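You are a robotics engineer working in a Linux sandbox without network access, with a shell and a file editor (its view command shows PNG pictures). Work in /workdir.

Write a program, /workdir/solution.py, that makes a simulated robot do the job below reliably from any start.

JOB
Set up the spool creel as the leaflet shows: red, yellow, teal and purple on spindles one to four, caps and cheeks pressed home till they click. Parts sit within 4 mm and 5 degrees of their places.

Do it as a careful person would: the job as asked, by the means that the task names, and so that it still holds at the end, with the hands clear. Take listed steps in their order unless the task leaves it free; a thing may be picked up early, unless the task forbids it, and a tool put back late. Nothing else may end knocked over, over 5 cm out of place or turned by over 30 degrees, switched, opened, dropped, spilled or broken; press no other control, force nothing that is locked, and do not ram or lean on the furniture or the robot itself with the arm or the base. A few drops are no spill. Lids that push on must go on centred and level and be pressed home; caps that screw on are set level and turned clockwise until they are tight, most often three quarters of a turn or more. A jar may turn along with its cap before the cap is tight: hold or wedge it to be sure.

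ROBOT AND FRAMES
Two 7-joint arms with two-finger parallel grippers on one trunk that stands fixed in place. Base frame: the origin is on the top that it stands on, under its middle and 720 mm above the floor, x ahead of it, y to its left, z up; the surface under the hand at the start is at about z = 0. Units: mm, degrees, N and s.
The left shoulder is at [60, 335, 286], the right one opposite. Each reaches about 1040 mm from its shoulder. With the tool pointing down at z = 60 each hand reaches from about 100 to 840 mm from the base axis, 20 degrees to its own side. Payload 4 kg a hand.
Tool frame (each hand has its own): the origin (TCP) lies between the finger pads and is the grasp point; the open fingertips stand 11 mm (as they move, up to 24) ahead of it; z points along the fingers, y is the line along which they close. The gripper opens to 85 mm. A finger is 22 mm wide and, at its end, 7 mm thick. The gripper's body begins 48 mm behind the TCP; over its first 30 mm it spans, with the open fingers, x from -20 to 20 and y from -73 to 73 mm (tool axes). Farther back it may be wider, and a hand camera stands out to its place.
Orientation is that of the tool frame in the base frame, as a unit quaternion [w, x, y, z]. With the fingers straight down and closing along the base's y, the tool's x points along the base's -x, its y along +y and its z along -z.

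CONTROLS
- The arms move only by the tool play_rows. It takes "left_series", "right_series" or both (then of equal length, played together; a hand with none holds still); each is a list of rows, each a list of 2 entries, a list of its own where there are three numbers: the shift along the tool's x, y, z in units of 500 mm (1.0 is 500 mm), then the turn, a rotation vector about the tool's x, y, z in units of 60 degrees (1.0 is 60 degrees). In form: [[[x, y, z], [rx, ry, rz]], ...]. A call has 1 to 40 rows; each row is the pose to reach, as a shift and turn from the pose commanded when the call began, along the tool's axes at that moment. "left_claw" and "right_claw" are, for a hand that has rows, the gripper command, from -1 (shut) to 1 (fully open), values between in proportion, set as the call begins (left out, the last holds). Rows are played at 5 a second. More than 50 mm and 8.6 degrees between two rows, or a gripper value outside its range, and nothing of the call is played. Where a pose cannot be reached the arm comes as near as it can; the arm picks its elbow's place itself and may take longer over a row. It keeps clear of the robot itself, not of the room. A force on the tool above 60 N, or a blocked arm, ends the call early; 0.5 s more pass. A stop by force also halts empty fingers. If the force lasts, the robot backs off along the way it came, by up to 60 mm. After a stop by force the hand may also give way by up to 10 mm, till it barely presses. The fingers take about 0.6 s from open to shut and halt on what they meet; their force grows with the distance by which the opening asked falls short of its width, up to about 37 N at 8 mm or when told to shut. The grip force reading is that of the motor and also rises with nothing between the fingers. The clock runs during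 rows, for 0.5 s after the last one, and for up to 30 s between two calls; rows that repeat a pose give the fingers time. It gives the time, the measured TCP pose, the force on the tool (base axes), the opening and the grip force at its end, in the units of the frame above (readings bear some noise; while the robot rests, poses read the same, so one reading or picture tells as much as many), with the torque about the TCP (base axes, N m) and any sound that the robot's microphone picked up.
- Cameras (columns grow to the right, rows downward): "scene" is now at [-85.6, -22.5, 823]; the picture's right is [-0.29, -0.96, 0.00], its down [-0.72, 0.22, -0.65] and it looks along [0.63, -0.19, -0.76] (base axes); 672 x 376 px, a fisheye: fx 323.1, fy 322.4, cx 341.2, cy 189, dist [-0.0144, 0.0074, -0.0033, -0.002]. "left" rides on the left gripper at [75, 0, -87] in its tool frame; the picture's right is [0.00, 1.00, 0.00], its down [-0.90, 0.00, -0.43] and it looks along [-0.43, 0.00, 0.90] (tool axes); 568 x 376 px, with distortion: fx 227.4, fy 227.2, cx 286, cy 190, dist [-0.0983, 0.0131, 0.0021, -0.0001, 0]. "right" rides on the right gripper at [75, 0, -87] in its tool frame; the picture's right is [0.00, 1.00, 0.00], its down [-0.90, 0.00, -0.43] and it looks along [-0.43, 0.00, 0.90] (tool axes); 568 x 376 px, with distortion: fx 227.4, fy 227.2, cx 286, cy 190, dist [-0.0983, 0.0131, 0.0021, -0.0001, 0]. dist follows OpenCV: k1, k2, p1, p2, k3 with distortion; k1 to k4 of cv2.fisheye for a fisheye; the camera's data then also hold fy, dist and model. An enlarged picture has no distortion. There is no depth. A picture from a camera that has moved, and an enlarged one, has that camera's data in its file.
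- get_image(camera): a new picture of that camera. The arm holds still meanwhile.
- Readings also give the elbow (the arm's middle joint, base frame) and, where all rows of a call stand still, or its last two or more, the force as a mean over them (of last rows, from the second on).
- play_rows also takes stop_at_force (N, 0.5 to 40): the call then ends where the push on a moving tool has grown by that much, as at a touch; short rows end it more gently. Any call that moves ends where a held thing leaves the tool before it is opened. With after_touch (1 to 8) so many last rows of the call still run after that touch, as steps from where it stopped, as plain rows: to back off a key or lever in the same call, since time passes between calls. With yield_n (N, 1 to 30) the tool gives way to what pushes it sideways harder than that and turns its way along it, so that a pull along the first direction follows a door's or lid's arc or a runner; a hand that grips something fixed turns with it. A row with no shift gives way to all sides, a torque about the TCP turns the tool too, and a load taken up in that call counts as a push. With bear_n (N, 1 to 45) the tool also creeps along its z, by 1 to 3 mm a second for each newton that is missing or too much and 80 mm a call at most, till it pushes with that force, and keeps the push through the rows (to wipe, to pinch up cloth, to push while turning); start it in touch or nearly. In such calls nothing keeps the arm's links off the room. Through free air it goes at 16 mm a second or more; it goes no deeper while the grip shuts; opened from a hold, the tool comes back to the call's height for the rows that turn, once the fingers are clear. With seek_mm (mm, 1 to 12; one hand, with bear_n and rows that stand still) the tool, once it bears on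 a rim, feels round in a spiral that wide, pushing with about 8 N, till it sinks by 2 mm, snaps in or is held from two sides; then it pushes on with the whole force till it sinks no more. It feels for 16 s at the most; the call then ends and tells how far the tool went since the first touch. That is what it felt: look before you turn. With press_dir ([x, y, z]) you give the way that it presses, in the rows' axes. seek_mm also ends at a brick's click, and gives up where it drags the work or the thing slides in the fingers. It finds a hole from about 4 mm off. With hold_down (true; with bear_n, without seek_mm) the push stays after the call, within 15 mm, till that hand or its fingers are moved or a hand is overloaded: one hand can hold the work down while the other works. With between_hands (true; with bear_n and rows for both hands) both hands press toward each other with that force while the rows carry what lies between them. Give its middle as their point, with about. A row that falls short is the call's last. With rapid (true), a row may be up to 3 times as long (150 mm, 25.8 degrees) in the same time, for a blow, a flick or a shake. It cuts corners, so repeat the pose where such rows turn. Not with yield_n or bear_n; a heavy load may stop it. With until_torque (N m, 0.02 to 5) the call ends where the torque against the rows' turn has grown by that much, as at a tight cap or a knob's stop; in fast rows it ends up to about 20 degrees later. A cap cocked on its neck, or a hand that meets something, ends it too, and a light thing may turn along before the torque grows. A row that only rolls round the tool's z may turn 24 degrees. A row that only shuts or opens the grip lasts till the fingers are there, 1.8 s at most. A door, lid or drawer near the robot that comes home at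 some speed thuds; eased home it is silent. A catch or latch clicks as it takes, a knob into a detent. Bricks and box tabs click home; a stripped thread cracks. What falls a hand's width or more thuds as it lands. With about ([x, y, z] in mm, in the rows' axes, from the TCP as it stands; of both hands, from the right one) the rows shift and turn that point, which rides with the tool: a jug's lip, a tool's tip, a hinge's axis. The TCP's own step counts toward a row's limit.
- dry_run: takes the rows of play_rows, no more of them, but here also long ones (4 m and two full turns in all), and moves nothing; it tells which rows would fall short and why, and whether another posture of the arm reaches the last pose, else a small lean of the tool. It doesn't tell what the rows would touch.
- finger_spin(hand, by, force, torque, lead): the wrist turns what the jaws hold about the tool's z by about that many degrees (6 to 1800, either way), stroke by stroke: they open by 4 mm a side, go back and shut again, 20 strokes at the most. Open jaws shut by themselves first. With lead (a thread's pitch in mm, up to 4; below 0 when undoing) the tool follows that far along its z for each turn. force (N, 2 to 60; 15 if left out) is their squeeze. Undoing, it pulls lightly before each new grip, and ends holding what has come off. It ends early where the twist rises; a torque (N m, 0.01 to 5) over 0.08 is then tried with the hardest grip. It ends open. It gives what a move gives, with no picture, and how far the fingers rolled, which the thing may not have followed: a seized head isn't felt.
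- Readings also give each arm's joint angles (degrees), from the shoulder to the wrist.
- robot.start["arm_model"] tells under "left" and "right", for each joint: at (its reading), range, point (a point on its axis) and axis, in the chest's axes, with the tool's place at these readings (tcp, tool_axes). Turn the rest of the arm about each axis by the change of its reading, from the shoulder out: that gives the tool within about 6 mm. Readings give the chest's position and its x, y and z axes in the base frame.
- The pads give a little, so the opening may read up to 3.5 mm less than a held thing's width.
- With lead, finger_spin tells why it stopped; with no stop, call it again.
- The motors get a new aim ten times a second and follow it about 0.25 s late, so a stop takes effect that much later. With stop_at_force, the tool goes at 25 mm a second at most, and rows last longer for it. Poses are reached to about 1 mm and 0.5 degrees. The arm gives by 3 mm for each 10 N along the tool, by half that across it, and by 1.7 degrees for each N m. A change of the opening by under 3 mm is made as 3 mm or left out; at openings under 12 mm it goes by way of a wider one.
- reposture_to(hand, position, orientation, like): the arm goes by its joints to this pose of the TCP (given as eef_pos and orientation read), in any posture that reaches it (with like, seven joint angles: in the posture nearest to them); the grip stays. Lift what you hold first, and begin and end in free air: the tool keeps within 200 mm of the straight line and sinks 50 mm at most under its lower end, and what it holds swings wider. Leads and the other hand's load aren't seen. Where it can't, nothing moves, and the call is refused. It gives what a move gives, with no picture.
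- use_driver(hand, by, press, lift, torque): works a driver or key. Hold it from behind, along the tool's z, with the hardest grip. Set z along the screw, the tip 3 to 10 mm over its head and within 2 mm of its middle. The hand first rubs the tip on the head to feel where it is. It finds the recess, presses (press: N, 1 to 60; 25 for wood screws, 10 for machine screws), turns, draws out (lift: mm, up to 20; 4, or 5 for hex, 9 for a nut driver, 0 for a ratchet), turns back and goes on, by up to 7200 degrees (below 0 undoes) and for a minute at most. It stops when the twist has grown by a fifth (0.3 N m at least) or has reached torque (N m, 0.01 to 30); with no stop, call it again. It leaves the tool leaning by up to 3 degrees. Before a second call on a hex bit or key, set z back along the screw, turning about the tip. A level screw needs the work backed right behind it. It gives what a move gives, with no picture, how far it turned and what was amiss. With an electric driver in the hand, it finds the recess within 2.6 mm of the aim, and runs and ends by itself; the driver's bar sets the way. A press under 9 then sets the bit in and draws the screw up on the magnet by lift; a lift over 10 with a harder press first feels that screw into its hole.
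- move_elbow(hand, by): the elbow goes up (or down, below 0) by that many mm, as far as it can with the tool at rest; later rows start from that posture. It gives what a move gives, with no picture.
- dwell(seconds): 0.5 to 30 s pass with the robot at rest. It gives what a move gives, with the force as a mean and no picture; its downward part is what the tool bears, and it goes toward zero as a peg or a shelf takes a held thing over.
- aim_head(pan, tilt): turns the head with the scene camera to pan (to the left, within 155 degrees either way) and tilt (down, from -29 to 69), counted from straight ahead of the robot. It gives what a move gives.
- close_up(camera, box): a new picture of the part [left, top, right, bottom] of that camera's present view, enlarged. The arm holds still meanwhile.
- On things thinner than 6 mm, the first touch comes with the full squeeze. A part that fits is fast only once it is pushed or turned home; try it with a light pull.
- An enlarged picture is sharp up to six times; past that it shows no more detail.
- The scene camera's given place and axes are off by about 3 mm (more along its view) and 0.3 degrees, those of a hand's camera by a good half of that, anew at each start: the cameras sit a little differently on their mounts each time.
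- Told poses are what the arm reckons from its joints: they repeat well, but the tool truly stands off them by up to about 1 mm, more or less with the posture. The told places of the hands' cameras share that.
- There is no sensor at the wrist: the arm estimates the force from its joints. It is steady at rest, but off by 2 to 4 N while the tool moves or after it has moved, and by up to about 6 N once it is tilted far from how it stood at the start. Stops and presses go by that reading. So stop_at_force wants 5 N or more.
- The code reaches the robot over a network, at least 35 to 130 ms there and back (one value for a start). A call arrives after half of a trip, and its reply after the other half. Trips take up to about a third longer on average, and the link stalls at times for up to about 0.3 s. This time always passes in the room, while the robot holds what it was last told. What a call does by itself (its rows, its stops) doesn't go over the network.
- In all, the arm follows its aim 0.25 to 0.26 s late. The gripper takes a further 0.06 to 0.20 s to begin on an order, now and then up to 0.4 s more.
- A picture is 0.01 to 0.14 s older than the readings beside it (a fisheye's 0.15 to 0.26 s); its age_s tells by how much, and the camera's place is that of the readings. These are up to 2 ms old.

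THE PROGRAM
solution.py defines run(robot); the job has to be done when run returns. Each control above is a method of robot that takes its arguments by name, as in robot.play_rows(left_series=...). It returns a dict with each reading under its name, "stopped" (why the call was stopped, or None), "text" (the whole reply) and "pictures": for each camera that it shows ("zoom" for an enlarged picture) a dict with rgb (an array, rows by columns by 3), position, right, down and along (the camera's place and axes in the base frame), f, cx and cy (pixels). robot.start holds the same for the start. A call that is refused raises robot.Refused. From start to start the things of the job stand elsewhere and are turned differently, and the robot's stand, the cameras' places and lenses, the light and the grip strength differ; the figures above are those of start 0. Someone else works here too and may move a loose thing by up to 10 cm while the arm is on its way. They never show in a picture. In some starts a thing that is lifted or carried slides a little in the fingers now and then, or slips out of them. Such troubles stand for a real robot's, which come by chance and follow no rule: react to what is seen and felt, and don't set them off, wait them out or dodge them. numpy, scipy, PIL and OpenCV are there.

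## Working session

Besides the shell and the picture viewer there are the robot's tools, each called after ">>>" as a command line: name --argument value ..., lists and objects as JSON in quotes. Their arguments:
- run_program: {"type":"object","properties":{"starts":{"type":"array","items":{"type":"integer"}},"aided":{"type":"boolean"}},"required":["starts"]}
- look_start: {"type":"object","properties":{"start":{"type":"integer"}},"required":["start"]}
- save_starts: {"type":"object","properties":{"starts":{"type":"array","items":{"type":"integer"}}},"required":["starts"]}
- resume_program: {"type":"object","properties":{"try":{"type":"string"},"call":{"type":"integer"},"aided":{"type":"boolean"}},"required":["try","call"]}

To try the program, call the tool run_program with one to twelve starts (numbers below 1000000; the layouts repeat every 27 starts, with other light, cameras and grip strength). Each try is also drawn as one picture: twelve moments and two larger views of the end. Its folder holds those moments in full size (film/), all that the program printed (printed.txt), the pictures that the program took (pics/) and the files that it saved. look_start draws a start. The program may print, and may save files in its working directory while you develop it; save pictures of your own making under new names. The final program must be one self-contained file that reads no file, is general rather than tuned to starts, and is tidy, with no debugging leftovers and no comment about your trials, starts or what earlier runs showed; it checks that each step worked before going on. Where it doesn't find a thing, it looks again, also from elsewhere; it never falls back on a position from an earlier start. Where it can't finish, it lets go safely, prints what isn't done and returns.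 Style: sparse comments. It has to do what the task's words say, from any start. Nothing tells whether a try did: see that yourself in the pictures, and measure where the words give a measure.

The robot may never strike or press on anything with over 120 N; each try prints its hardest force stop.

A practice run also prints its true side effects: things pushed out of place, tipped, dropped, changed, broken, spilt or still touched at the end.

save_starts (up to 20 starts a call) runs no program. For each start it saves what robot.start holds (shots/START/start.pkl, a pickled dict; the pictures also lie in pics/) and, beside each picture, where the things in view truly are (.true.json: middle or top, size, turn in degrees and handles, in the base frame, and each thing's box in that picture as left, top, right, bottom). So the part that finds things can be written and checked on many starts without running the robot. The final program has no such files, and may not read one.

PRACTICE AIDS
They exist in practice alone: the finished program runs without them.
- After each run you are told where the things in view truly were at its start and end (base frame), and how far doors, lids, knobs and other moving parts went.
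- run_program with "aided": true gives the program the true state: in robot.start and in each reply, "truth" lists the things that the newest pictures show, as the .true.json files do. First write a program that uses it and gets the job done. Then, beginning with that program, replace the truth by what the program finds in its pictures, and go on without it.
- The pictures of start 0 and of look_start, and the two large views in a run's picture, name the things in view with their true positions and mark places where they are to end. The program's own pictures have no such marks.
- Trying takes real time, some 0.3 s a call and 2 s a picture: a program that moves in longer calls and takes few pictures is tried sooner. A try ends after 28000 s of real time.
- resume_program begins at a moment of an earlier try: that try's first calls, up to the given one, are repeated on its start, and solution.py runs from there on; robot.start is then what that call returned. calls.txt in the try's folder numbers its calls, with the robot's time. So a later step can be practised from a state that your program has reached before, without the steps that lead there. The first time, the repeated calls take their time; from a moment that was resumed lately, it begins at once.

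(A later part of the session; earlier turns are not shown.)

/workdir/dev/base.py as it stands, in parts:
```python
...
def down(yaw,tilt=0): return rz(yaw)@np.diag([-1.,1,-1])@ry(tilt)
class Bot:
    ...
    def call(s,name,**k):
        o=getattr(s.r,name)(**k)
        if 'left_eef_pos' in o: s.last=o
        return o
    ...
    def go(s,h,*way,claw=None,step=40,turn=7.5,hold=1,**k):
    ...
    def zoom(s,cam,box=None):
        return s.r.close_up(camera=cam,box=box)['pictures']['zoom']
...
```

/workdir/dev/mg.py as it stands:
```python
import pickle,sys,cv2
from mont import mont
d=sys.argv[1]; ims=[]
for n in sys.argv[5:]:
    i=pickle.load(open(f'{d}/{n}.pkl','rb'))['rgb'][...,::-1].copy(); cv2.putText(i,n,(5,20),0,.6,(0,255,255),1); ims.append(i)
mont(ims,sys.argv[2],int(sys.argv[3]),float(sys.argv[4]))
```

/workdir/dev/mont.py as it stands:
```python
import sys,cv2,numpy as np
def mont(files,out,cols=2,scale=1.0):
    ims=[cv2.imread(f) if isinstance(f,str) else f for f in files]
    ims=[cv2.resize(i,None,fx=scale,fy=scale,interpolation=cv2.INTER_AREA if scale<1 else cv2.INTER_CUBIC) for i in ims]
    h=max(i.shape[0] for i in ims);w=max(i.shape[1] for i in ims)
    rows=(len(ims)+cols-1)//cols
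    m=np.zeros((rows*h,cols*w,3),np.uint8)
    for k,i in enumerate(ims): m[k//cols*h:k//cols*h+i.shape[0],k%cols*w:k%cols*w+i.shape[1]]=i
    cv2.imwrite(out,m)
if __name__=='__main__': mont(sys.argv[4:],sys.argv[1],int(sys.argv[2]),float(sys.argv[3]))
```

View /workdir/pics/a.png

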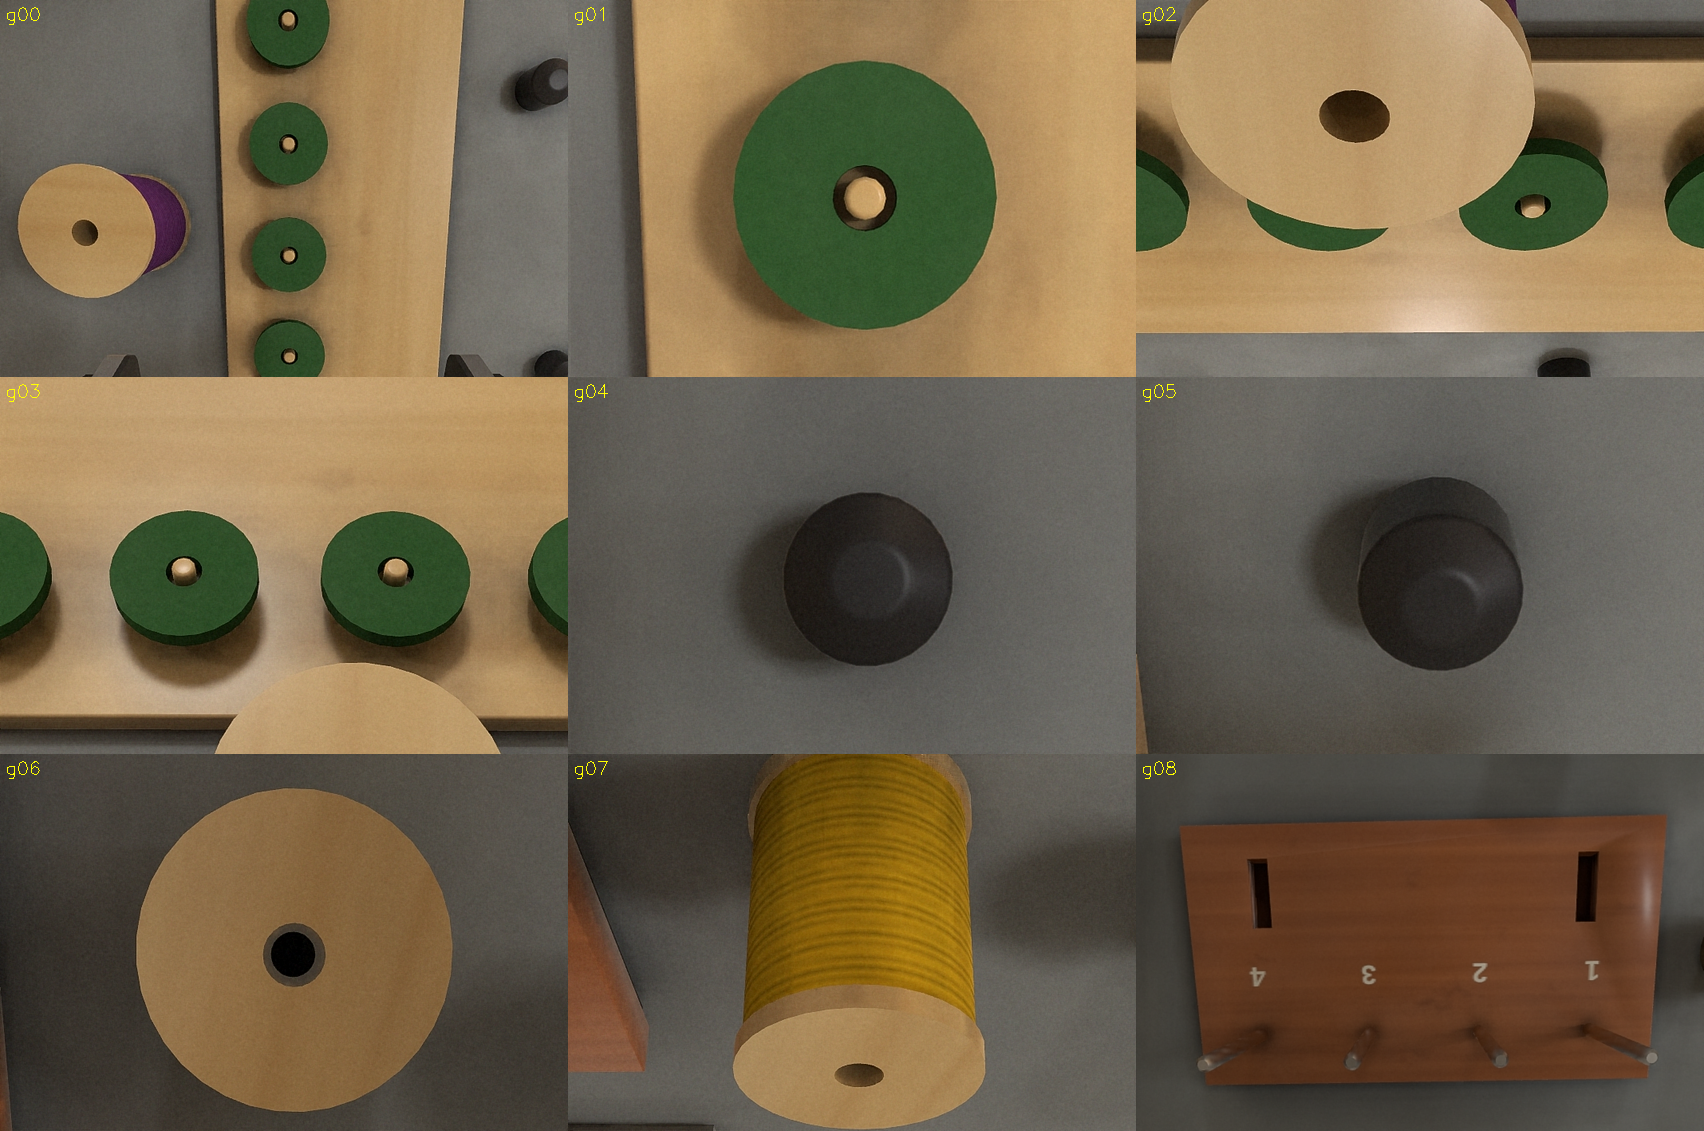

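View /workdir/pics/b.png

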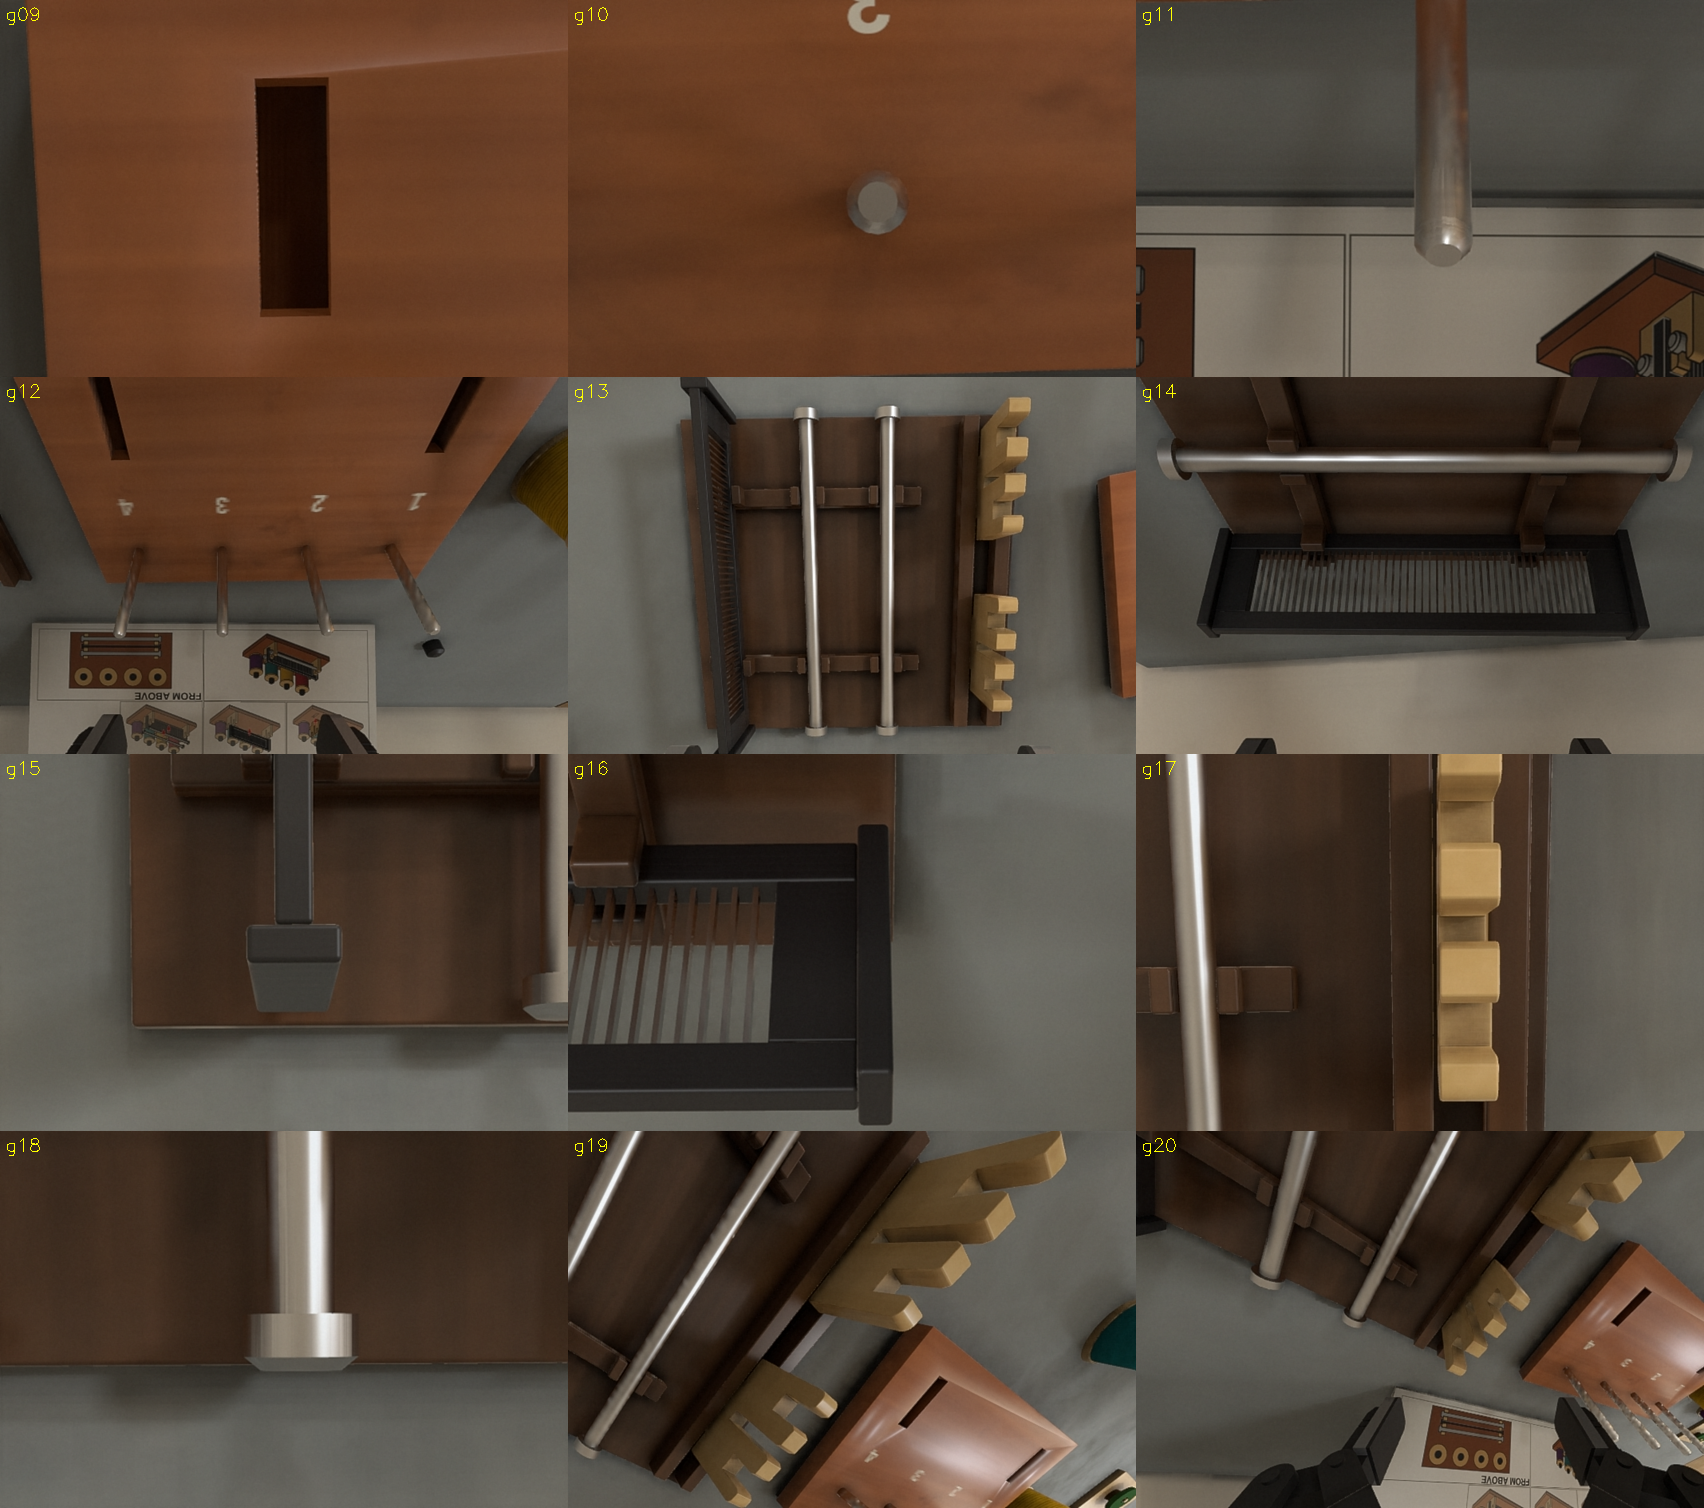

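```bash
cd /workdir/dev; cat > meas.py <<'E'
import pickle,numpy as np,json,cv2
np.set_printoptions(precision=1,suppress=True)
def L(n,d='../runs/005_start0'): return pickle.load(open(f'{d}/{n}.pkl','rb'))
def J(f):
    p=json.load(open(f+'.json')); p['rgb']=cv2.imread(f+'.png')[...,::-1]
    for k in('position','right','down','along'): p[k]=np.array(p[k])
    return p
def ray(p,uv):
    x=(uv[0]-p['cx'])/p['f']; y=(uv[1]-p['cy'])/p.get('fy',p['f'])
    if 'dist' in p:
        pt=np.array([[[x,y]]],float)
        x,y=(cv2.fisheye.undistortPoints(pt,np.eye(3),np.array(p['dist'],float)) if p['model']=='fisheye' else cv2.undistortPoints(pt,np.eye(3),np.array(p['dist'],float))).ravel()
    return p['right']*x+p['down']*y+p['along']
def bp(p,uv,z):
    d=ray(p,uv); return p['position']+d*(z-p['position'][2])/d[2]
def bpl(p,uv,o,n):
    d=ray(p,uv); return p['position']+d*np.dot(np.array(o)-p['position'],n)/np.dot(d,n)
def tri(*obs):
    A=np.zeros((3,3));b=np.zeros(3)
    for p,uv in obs:
        d=ray(p,uv); d=d/np.linalg.norm(d); M=np.eye(3)-np.outer(d,d); A+=M; b+=M@p['position']
    return np.linalg.solve(A,b)
def ortho(p,o,ex,ey,size,s):
    # view of plane through o
    u,v=np.meshgrid((np.arange(int(size[0]*s))+.5)/s-size[0]/2,(np.arange(int(size[1]*s))+.5)/s-size[1]/2)
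    P=np.array(o)+u[...,None]*np.array(ex)+v[...,None]*np.array(ey)-p['position']
    z=P@p['along']; 
    im=cv2.remap(np.ascontiguousarray(p['rgb'][...,::-1]),(P@p['right']/z*p['f']+p['cx']).astype('f4'),(P@p['down']/z*p['f']+p['cy']).astype('f4'),cv2.INTER_LINEAR)
    return im
E
python3 - <<'E'
from meas import *
g=lambda i:L('g%02d'%i)
d=lambda a,b:np.linalg.norm(a-b)
p=g(1); print('washer',d(bp(p,(166,195),21),bp(p,(429,195),21)),'hole',d(bp(p,(265,198),21),bp(p,(329,198),21)),'peg',d(bp(p,(277,198),23),bp(p,(318,198),23)),bp(p,(297,198),21))
print('peg top',tri((g(1),(297,198)),(g(3),(184,191)),))
print('peg top',tri((g(1),(297,198)),(g(3),(396,191)),))
print('board',tri((g(0),(220,188)),(g(3),(284,338))), [bp(g(0),u,6) for u in [(213,5),(226,370),(463,5),(440,370)]])
p=g(4); print('cap',d(bp(p,(216,202),16),bp(p,(385,202),16)),bp(p,(300,202),16),d(bp(p,(264,204),20),bp(p,(341,204),20)))
p=g(6); print('spool',d(bp(p,(136,196),70),bp(p,(453,196),70)),d(bp(p,(263,201),70),bp(p,(326,201),70)),bp(p,(294,201),70))
print('base corners',[bp(g(8),u,16) for u in [(45,72),(530,61),(511,323),(71,331)]])
print('corner tri',tri((g(8),(71,331)),(g(12),(105,205))),tri((g(8),(511,323)),(g(12),(420,201))))
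p=g(9); print('slot',[bp(p,u,16) for u in [(255,79),(328,77),(331,315),(261,317)]],[bp(p,u,15) for u in [(256,86),(328,85),(331,308),(261,309)]])
print('slot tri',tri((g(9),(261,317)),(g(12),(111,83))),tri((g(9),(331,315)),(g(12),(129,82))))
print('slot2',[bp(g(8),u,16) for u in [(444,98),(463,97),(459,167),(440,168)]],[bp(g(8),u,16) for u in [(112,105),(131,105),(136,173),(117,174)]])
print('tips',[bp(g(8),u,116) for u in [(67,311),(215,309),(365,306),(516,303)]])
p=g(10); print('spindle',d(bp(p,(279,203),114.5),bp(p,(339,203),114.5)),d(bp(p,(290,201),116),bp(p,(329,201),116)),bp(p,(309.5,201),116),tri((g(10),(309.5,201)),(g(11),(308,253))))
p=g(15); print('reed',d(bp(p,(248,172),78),bp(p,(342,172),78)),d(bp(p,(276,165),75),bp(p,(313,165),75)),d(bp(p,(295,171),78),bp(p,(295,207),78)))
p=g(17); print('cheek',[bp(p,u,79) for u in [(335,46),(335,89),(335,154),(335,188),(335,248),(335,293),(335,346),(304,120),(365,120)]])
p=g(18); print('bar',d(bp(p,(274,150),21),bp(p,(333,150),21)),d(bp(p,(249,200),21),bp(p,(356,200),21)),bp(p,(303,183),29.5),bp(p,(303,226),29.5))
p=g(13); print('rack',[bp(p,u,6) for u in [(113,44),(445,38),(440,346),(139,349)]],[bp(p,u,79) for u in [(452,27),(449,69),(447,106),(444,145),(440,227),(437,262),(435,295),(432,327)]])
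p=J('../runs/004_start0/pics/013_zoom')
n=np.array([np.sin(np.radians(9)),np.cos(np.radians(9)),0]); ex=np.array([n[1],-n[0],0])
o=bp(g(17),(365,171),79); print(o)
im=ortho(p,[o[0],o[1],45],ex,[0,0,-1],(90,90),8)
for k in range(0,90,10): cv2.line(im,(0,k*8),(15,k*8),(0,255,255)); cv2.putText(im,str(90-k),(16,k*8+5),0,.4,(0,255,255)); cv2.line(im,(k*8+40,0),(k*8+40,15),(0,255,255)); cv2.putText(im,str(k-40),(k*8+30,28),0,.4,(0,255,255))
im2=ortho(g(16),np.array([273,-598,47])+ex*85+n*3,ex,[0,0,-1],(90,90),8); im2=cv2.convertScaleAbs(im2,alpha=2)
cv2.imwrite('../pics/a.png',np.hstack([im,im2]))
E
```

```text
washer 37.71329339776956 hole 9.182227890959439 peg 5.812551313374147 [297.3 213.6  21. ]
peg top [297.8 213.7  19. ]
peg top [323.7 207.9  35.8]
board [321.1 177.9   7.6] [array([231.9, 177.3,   6. ]), array([419.3, 177.8,   6. ]), array([232., 298.,   6.]), array([419.5, 300.3,   6. ])]
cap 20.530144636623273 [268.9 341.   16. ] 9.12951406291016
spool 51.79455861746293 10.303727760503401 [313.2  30.3  70. ]
base corners [array([ 243.5, -327.2,   16. ]), array([236.6, -33.5,  16. ]), array([399.2, -29.3,  16. ]), array([ 406.3, -324.3,   16. ])]
corner tri [ 404.2 -322.8   23.5] [395.3 -33.7  28.4]
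slot [array([ 262.2, -287.3,   16. ]), array([ 261.8, -274.4,   16. ]), array([ 303.8, -273.4,   16. ]), array([ 304.2, -286.2,   16. ])] [array([ 263.3, -287.1,   15. ]), array([ 263.1, -274.3,   15. ]), array([ 302.6, -273.3,   15. ]), array([ 302.8, -286.3,   15. ])]
slot tri [ 303.3 -285.9   26.3] [ 302.7 -273.8   27. ]
slot2 [array([257.7, -83.8,  16. ]), array([257.1, -72.2,  16. ]), array([298.6, -71.6,  16. ]), array([299.2, -83.4,  16. ])] [array([ 262.3, -287.5,   16. ]), array([ 262.3, -275.8,   16. ]), array([ 302.9, -274.9,   16. ]), array([ 303.6, -287. ,   16. ])]
tips [array([ 369.7, -282.2,  116. ]), array([ 368.4, -213.3,  116. ]), array([ 366.7, -143.8,  116. ]), array([364.9, -74.3, 116. ])]
spindle 7.5096292603459345 4.837316680608545 [ 368.2 -213.8  116. ] [ 368.2 -213.8  116.4]
reed 14.496445666090944 5.797200005649563 5.512546520386194
cheek [array([ 323. , -421.5,   79. ]), array([ 330.8, -422.6,   79. ]), array([ 342.7, -424.3,   79. ]), array([ 349.1, -425.2,   79. ]), array([ 360.6, -426.9,   79. ]), array([ 369.4, -428.2,   79. ]), array([ 380.1, -429.7,   79. ]), array([ 335.5, -429.3,   79. ]), array([ 337.3, -417.7,   79. ])]
bar 8.500496941806292 15.534085578448874 [ 397.3 -502.6   29.5] [ 403.1 -503.5   29.5]
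rack [array([ 159.1, -611.4,    6. ]), array([ 192.4, -381.7,    6. ]), array([ 417.5, -405.1,    6. ]), array([ 380.7, -645.2,    6. ])] [array([ 206.7, -404.5,   79. ]), array([ 227.6, -407.9,   79. ]), array([ 246.7, -410.6,   79. ]), array([ 267.5, -414.1,   79. ]), array([ 314. , -420.6,   79. ]), array([ 334.8, -424.2,   79. ]), array([ 355.1, -427.3,   79. ]), array([ 375.4, -431.1,   79. ])]
[ 346.8 -419.    79. ]
```

View /workdir/pics/a.png

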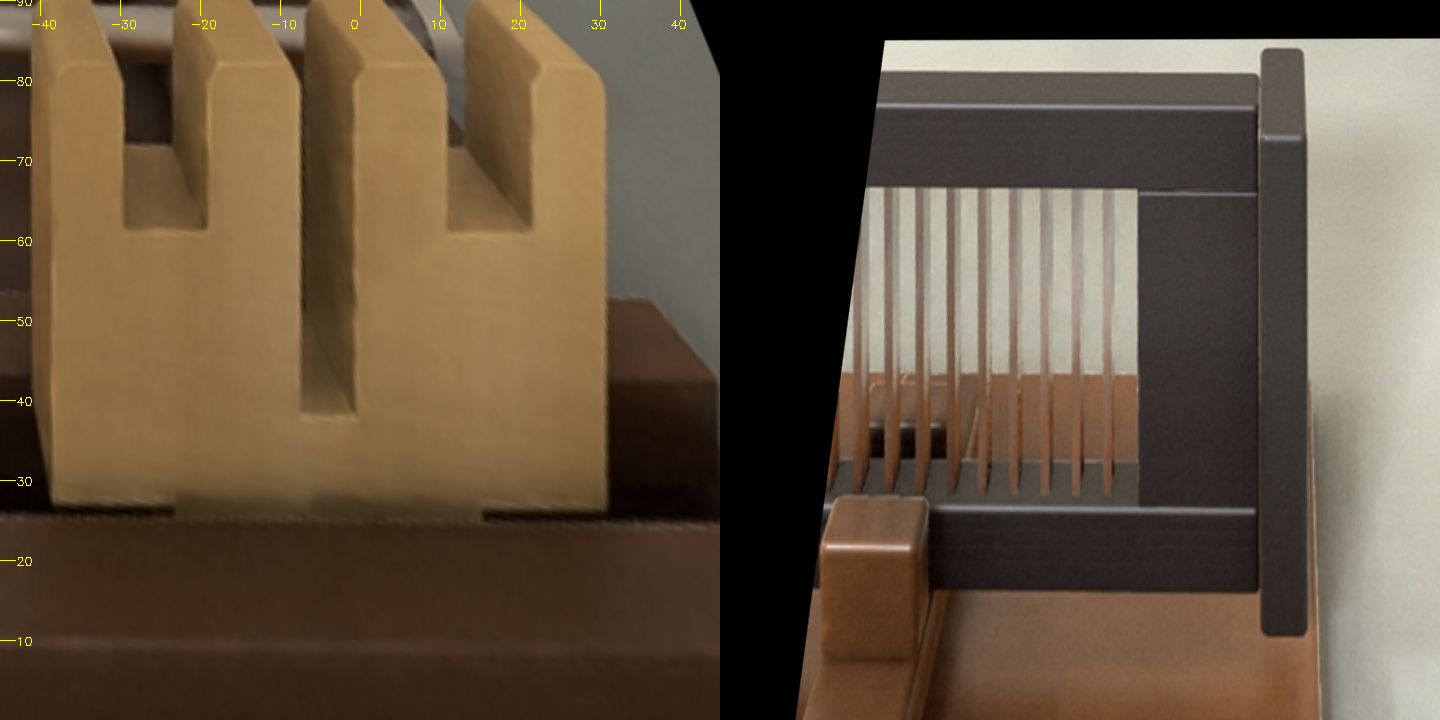

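```bash
cd /workdir; cat dev/base.py > solution.py; cat >> solution.py <<'E'
def run(robot):
    b=Bot(robot); log=[]
    def rec(tag):
        log.append((tag,{k:v for k,v in b.last.items() if k not in('pictures','text','truth')}))
        print(tag,b.last['time_s'],b.last['left_joint angles'],b.last['left_elbow'],b.last['right_joint angles'],b.last['right_elbow'])
    def save(n,cam):
        p=robot.get_image(camera=cam)['pictures'][cam]; pickle.dump(p,open(n+'.pkl','wb'))
    def quat(R):
        q=Rot.from_matrix(R).as_quat(); return [q[3],q[0],q[1],q[2]]
    rec('start')
    b.go('left',([380,150,330],down(-90)));rec('l1')
    b.go('right',([380,-250,330],down(90,-60)));rec('r1')
    save('h0','right')
    pickle.dump(b.last,open('h0s.pkl','wb'))
    z=b.zoom('right',[160,0,410,170]);pickle.dump(z,open('h1.pkl','wb'))
    b.go('left',([380,150,330],down(0)));rec('l2')
    z=b.zoom('right',[160,0,410,170]);pickle.dump(z,open('h2.pkl','wb'))
    pickle.dump(b.last,open('h2s.pkl','wb'))
    b.go('left',([380,150,330],down(0)),claw=-0.1,hold=5)
    z=b.zoom('right',[160,0,410,170]);pickle.dump(z,open('h3.pkl','wb'))
    pickle.dump(b.last,open('h3s.pkl','wb'))
    b.go('left',([330,150,330],down(-150,-30)));rec('l3')
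    save('h4','left')
    b.go('left',([330,150,250],down(-150,-30)));rec('l4')
    b.go('right',([380,-250,330],down(0)));rec('r2')
    o=b.call('move_elbow',hand='right',by=60);rec('r elbow')
    b.go('right',([300,-450,200],down(0)));rec('r3')
    b.go('right',([300,-450,100],down(0)));rec('r3')
    b.go('right',([380,-250,330],down(0)));rec('r2')
    o=b.call('reposture_to',hand='left',position=[400,450,350],orientation=quat(down(0)),like=[-20,20,0,90,0,70,160]);rec('rep')
    print(o['text'][-300:])
    o=b.call('aim_head',pan=0,tilt=69); save('h5','scene')
    o=b.call('aim_head',pan=-60,tilt=50); save('h6','scene')
    o=b.call('aim_head',pan=70,tilt=69); save('h7','scene')
    print(robot.dry_run(left_series=[[[0.7,-0.5,0.6],[0,0,0]]])['text'])
    pickle.dump(log,open('log.pkl','wb'))
E
```

```text
(no output)
```

>>> run_program --starts '[0]'

```text
start 0: the program ran to its end; ended at 36 s after 24 calls; force stops 0; side effects: none; picture: runs/006_start0/film.png
truly, at the start (base frame, mm): creel base middle [319.0, -182.0, 58.0], turned -89.0 degrees; felt brake washer middle [244.0, 212.0, 19.0], turned -90.0 degrees; red yarn spool middle [95.0, 89.0, 35.0], turned -173.0 degrees; felt brake washer middle [298.0, 212.0, 19.0], turned -90.0 degrees; yellow yarn spool middle [314.0, 29.0, 35.0], turned -17.0 degrees; felt brake washer middle [352.0, 212.0, 19.0], turned -90.0 degrees; teal yarn spool middle [153.0, -105.0, 35.0], turned 117.0 degrees; felt brake washer middle [406.0, 212.0, 19.0], turned -90.0 degrees; purple yarn spool middle [337.0, 132.0, 35.0], turned 86.0 degrees; tension bar middle [289.0, -488.0, 21.0], turned -99.0 degrees; tension bar middle [281.0, -542.0, 21.0], turned -99.0 degrees; reed middle [273.0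, -598.0, 47.0], turned -9.0 degrees; stop cap middle [421.0, 367.0, 10.0], turned -92.0 degrees; stop cap middle [123.0, 26.0, 10.0], turned 32.0 degrees; stop cap middle [526.0, 73.0, 10.0], turned 118.0 degrees; stop cap middle [269.0, 339.0, 10.0], turned -72.0 degrees
truly, at the end (base frame, mm): creel base middle [319.0, -182.0, 58.0], turned -89.0 degrees; felt brake washer middle [244.0, 212.0, 19.0], turned -90.0 degrees; red yarn spool middle [95.0, 89.0, 35.0], turned -173.0 degrees; felt brake washer middle [298.0, 212.0, 19.0], turned -90.0 degrees; yellow yarn spool middle [314.0, 29.0, 35.0], turned -17.0 degrees; felt brake washer middle [352.0, 212.0, 19.0], turned -90.0 degrees; teal yarn spool middle [153.0, -105.0, 35.0], turned 117.0 degrees; felt brake washer middle [406.0, 212.0, 19.0], turned -90.0 degrees; purple yarn spool middle [337.0, 132.0, 35.0], turned 86.0 degrees; tension bar middle [289.0, -488.0, 21.0], turned -99.0 degrees; tension bar middle [281.0, -542.0, 21.0], turned -99.0 degrees; reed middle [273.0, -598.0, 47.0], turned -9.0 degrees; stop cap middle [421.0, 367.0, 10.0], turned -92.0 degrees; stop cap middle [123.0, 26.0, 10.0], turned 32.0 degrees; stop cap middle [526.0, 73.0, 10.0], turned 118.0 degrees; stop cap middle [269.0, 339.0, 10.0], turned -72.0 degrees
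start 0.0 [-0.7, 17.1, -35.9, 81.2, 10.0, 84.8, 145.1] [180.1, 337.9, 689.0] [-34.7, 32.7, -63.9, 82.9, 29.3, 82.3, 150.6] [238.1, -464.1, 642.8]
l1 3.3 [-14.0, 59.9, -120.7, 92.3, 55.2, 114.9, 175.0] [407.0, 432.1, 502.0] [-34.7, 32.7, -63.8, 82.9, 29.3, 82.3, 150.6] [238.1, -464.1, 642.8]
r1 6.9 [-14.0, 59.8, -120.6, 92.3, 55.1, 114.9, 175.0] [407.0, 432.1, 502.0] [-30.4, 105.4, -175.4, 112.3, 59.8, 113.1, 175.2] [401.0, -550.9, 175.1]
l2 10.1 [-24.5, 39.3, -98.2, 91.8, 39.0, 93.9, 107.0] [292.9, 449.9, 615.0] [-30.4, 105.3, -175.3, 112.3, 59.7, 113.1, 175.2] [401.0, -550.9, 175.1]
l3 15.5 [-14.0, 79.7, -144.0, 96.5, 52.9, 117.4, 175.3] [457.0, 446.0, 365.0] [-30.4, 105.3, -175.3, 112.3, 59.7, 113.1, 175.2] [401.1, -550.9, 175.8]
l4 16.3 [-13.9, 79.7, -143.9, 96.6, 52.7, 117.5, 175.5] [457.0, 446.0, 365.0] [-30.4, 105.3, -175.3, 112.3, 59.7, 113.1, 175.2] [401.1, -551.1, 175.0]
r2 19.9 [-13.9, 79.7, -143.9, 96.6, 52.7, 117.5, 175.6] [457.0, 446.0, 365.0] [-40.3, 47.9, -113.1, 97.4, 44.2, 101.9, 109.1] [286.0, -540.0, 572.0]
r elbow 21.2 [-13.9, 79.7, -143.9, 96.6, 52.7, 117.5, 175.6] [457.0, 446.0, 365.0] [-47.0, 36.4, -102.8, 97.6, 35.4, 91.4, 122.4] [217.2, -518.0, 627.8]
r3 23.4 [-13.9, 79.7, -143.9, 96.6, 52.7, 117.5, 175.6] [457.0, 446.0, 365.0] [-83.6, 57.3, -111.9, 124.3, 51.4, 87.2, 133.5] [85.0, -680.1, 518.1]
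r3 24.7 [-13.9, 79.7, -143.9, 96.6, 52.7, 117.5, 175.6] [457.0, 446.0, 365.0] [-78.5, 65.1, -97.6, 133.8, 66.6, 78.1, 125.7] [123.0, -703.9, 469.1]
r2 27.1 [-13.9, 79.7, -143.9, 96.6, 52.7, 117.5, 175.6] [457.0, 446.0, 365.0] [-45.9, 38.5, -104.7, 97.7, 37.2, 93.0, 119.8] [228.8, -523.8, 619.0]
rep 30.7 [-75.4, 22.5, -79.4, 89.6, 21.9, 86.6, 175.4] [89.2, 483.0, 677.0] [-45.9, 38.5, -104.7, 97.7, 37.2, 93.0, 119.8] [228.8, -523.8, 619.0]
: [-0.04, -0.06, -0.02]
right_finger_gap: 85.2
right_grasp_force: 0.1
right_joint angles: [-45.9, 38.5, -104.7, 97.7, 37.2, 93.0, 119.8]
right_elbow: [228.8, -523.8, 619.0]
chest position: [0.1, 0.1, 285.8]
chest axes: [[1.0, 0.0, 0.0], [0.0, 1.0, 0.0], [0.0, 0.0, 1.0]]
head pan, tilt: [-16.8, 49.2]
left hand would fall short: row 1 (row 1: the arm would meet the robot's body; short by 262.0 mm and 0.0 degrees; no clear posture reaches the last pose from here; it does with the tool turned by [21.0, 21.0, 0.0] degrees about the base axes)
```

```bash
cd /workdir/dev; python3 mg.py ../runs/006_start0 ../pics/a.png 3 0.9 h{0..7}
```

```text
(no output)
```

View /workdir/pics/a.png

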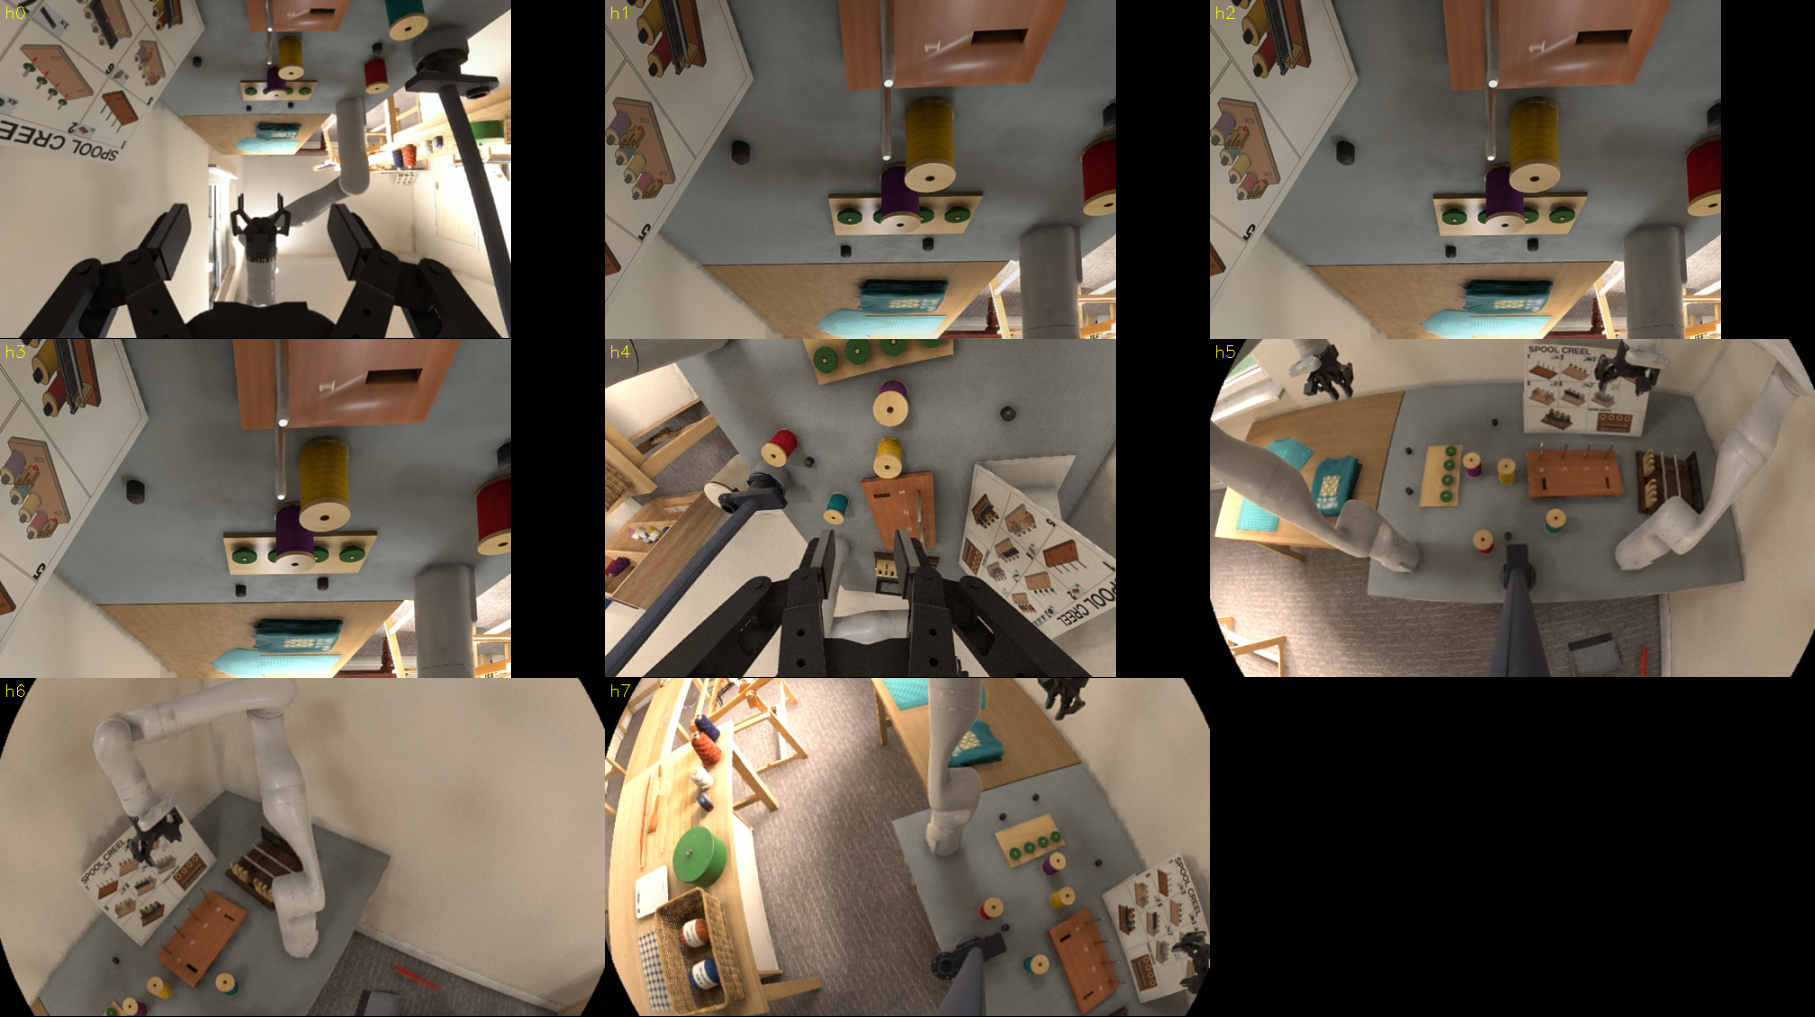

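```bash
cd /workdir/dev; cat > k1.py <<'E'
import pickle,numpy as np
from scipy.spatial.transform import Rotation as Rot
from meas import *
np.set_printoptions(precision=2,suppress=True,linewidth=150)
st=pickle.load(open('../shots/0/start.pkl','rb'))
def fk(m,q):
    R=np.eye(3);t=np.zeros(3);pts=[];ax=[]
    for i in range(7):
        a=np.array(m['axis'][i]);a/=np.linalg.norm(a);p=np.array(m['point'][i])
        pts.append(R@p+t);ax.append(R@a)
        Q=Rot.from_rotvec(a*np.radians(q[i]-m['at'][i])).as_matrix()
        t=R@(p-Q@p)+t;R=R@Q
    c=np.array([0.1,0.1,285.8])
    return R@m['tcp']+t+c,R@np.array(m['tool_axes']).T,np.array(pts)+c,np.array(ax)
for tag,o in pickle.load(open('../runs/006_start0/log.pkl','rb')):
    for h in('left','right'):
        p,R,pts,ax=fk(st['arm_model'][h],o[h+'_joint angles']);q=o[h+'_orientation'];Q=Rot.from_quat(q[1:]+q[:1]).as_matrix()
        print(tag,h,p-o[h+'_eef_pos'],np.degrees(Rot.from_matrix(R@Q.T).as_rotvec()),pts[3]-o[h+'_elbow'],end=' | ')
    print()
for h in('left','right'):
    p,R,pts,ax=fk(st['arm_model'][h],[0]*7);print(h,p,R);print(np.hstack([pts,ax]))
p=L('h5','../runs/006_start0')
for n,u in dict(tr=(1693,398),br=(1744,580),bl=(1368,595),tl=(1405,391),mast=(1517,575),mastfront=(1517,546),lf1=(1525,433),lf2=(1643,436)).items():
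    print(n,bp(p,((u[0]-1210)/.9,(u[1]-339)/.9),0))
E
python3 k1.py; python3 - <<'E'
import pickle,cv2,numpy as np
a=pickle.load(open('../runs/006_start0/h0.pkl','rb'))['rgb'][0:376,400:568,::-1]
b=pickle.load(open('../runs/006_start0/h4.pkl','rb'))['rgb'][60:376,0:250,::-1]
from mont import mont
mont([a,b],'../pics/a.png',2,2)
E
```

```text
start left [ 0.08  0.01 -0.09] [-0.02 -0.08  0.02] [0.03 0.26 0.12] | start right [ 0.01 -0.02  0.15] [-0.06  0.01  0.03] [-0.18  0.22  0.2 ] | 
l1 left [0.57 0.08 0.11] [-0.01  0.08  0.19] [ 0.07  0.03 -0.5 ] | l1 right [-0.04 -0.68 -0.12] [-0.1   0.04 -0.05] [-0.17  0.22  0.19] | 
r1 left [0.29 0.12 0.08] [0.02 0.01 0.04] [-0.3  -0.07  0.13] | r1 right [ 0.33 -0.17 -0.05] [ 0.13  0.03 -0.14] [-0.09 -0.03 -0.46] | 
l2 left [ 0.23 -0.05  0.08] [ 0.02 -0.04  0.  ] [0.04 0.29 0.4 ] | l2 right [-0.04  0.16 -0.28] [ 0.02 -0.03  0.06] [ 0.08 -0.12  0.26] | 
l3 left [0.24 0.16 0.04] [-0.05  0.04 -0.05] [ 0.09  0.54 -0.41] | l3 right [-0.04  0.26 -0.38] [ 0.02 -0.03  0.06] [-0.02 -0.12 -0.44] | 
l4 left [-0.01  0.3   0.12] [0.12 0.04 0.04] [ 0.29 -0.16 -0.4 ] | l4 right [-0.04  0.16 -0.28] [ 0.05 -0.06 -0.05] [-0.02  0.08  0.36] | 
r2 left [-0.01  0.2   0.02] [ 0.1   0.   -0.05] [ 0.29 -0.16 -0.4 ] | r2 right [-0.07  0.06  0.24] [0.   0.05 0.02] [-0.06 -0.1   0.31] | 
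r elbow left [-0.01  0.3   0.12] [ 0.01 -0.07 -0.03] [ 0.29 -0.16 -0.4 ] | r elbow right [-0.28  0.33 -0.11] [ 0.07 -0.01 -0.04] [0.12 0.24 0.42] | 
r3 left [-0.01  0.3   0.12] [ 0.01 -0.07 -0.03] [ 0.29 -0.16 -0.4 ] | r3 right [0.46 0.01 0.53] [-0.08 -0.03  0.13] [ 0.18 -0.01  0.06] | 
r3 left [-0.01  0.2   0.02] [ 0.1   0.   -0.05] [ 0.29 -0.16 -0.4 ] | r3 right [0.56 0.22 0.07] [ 0.01 -0.07 -0.02] [ 0.33  0.15 -0.36] | 
r2 left [-0.01  0.2   0.02] [ 0.1   0.   -0.05] [ 0.29 -0.16 -0.4 ] | r2 right [0.11 0.54 0.36] [ 0.02 -0.09 -0.05] [ 0.59  0.03 -0.01] | 
rep left [-0.23 -0.27 -0.19] [ 0.01  0.06 -0.03] [-0.26  0.02 -0.03] | rep right [0.01 0.34 0.26] [-0.1  -0.09 -0.05] [ 0.59  0.03 -0.01] | 
left [  60.08  328.75 1330.54] [[-1. -0.  0.]
 [ 0. -1.  0.]
 [ 0.  0.  1.]]
[[  60.1   330.1   157.5     0.      0.     -1.  ]
 [  60.07  335.5   285.8     0.      1.      0.  ]
 [  60.14  341.83  496.24    0.      0.      1.  ]
 [  60.06  335.43  706.62    0.      1.     -0.  ]
 [  60.07  329.08  915.12   -0.      0.      1.  ]
 [  60.04  328.96 1021.04    0.      1.     -0.  ]
 [  60.06  328.77 1188.54    0.      0.      1.  ]]
right [  60.03 -328.65 1330.38] [[-1.  0.  0.]
 [-0. -1. -0.]
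 [ 0. -0.  1.]]
[[  60.1  -329.9   157.5     0.      0.      1.  ]
 [  60.05 -335.28  285.8     0.      1.      0.  ]
 [  60.04 -341.69  496.25    0.      0.     -1.  ]
 [  60.11 -335.3   706.6    -0.      1.      0.  ]
 [  60.08 -328.94  915.03    0.      0.     -1.  ]
 [  60.1  -328.79 1020.87    0.      1.      0.  ]
 [  60.06 -328.62 1188.28   -0.      0.     -1.  ]]
tr [ 736.41 -782.08    0.  ]
br [ -57.85 -786.91    0.  ]
bl [-66.03 443.96   0.  ]
tl [723.66 451.45  -0.  ]
mast [12.79 -0.29  0.  ]
mastfront [96.05 -0.48  0.  ]
lf1 [485.17 -28.42   0.  ]
lf2 [ 492.99 -459.07    0.  ]
```

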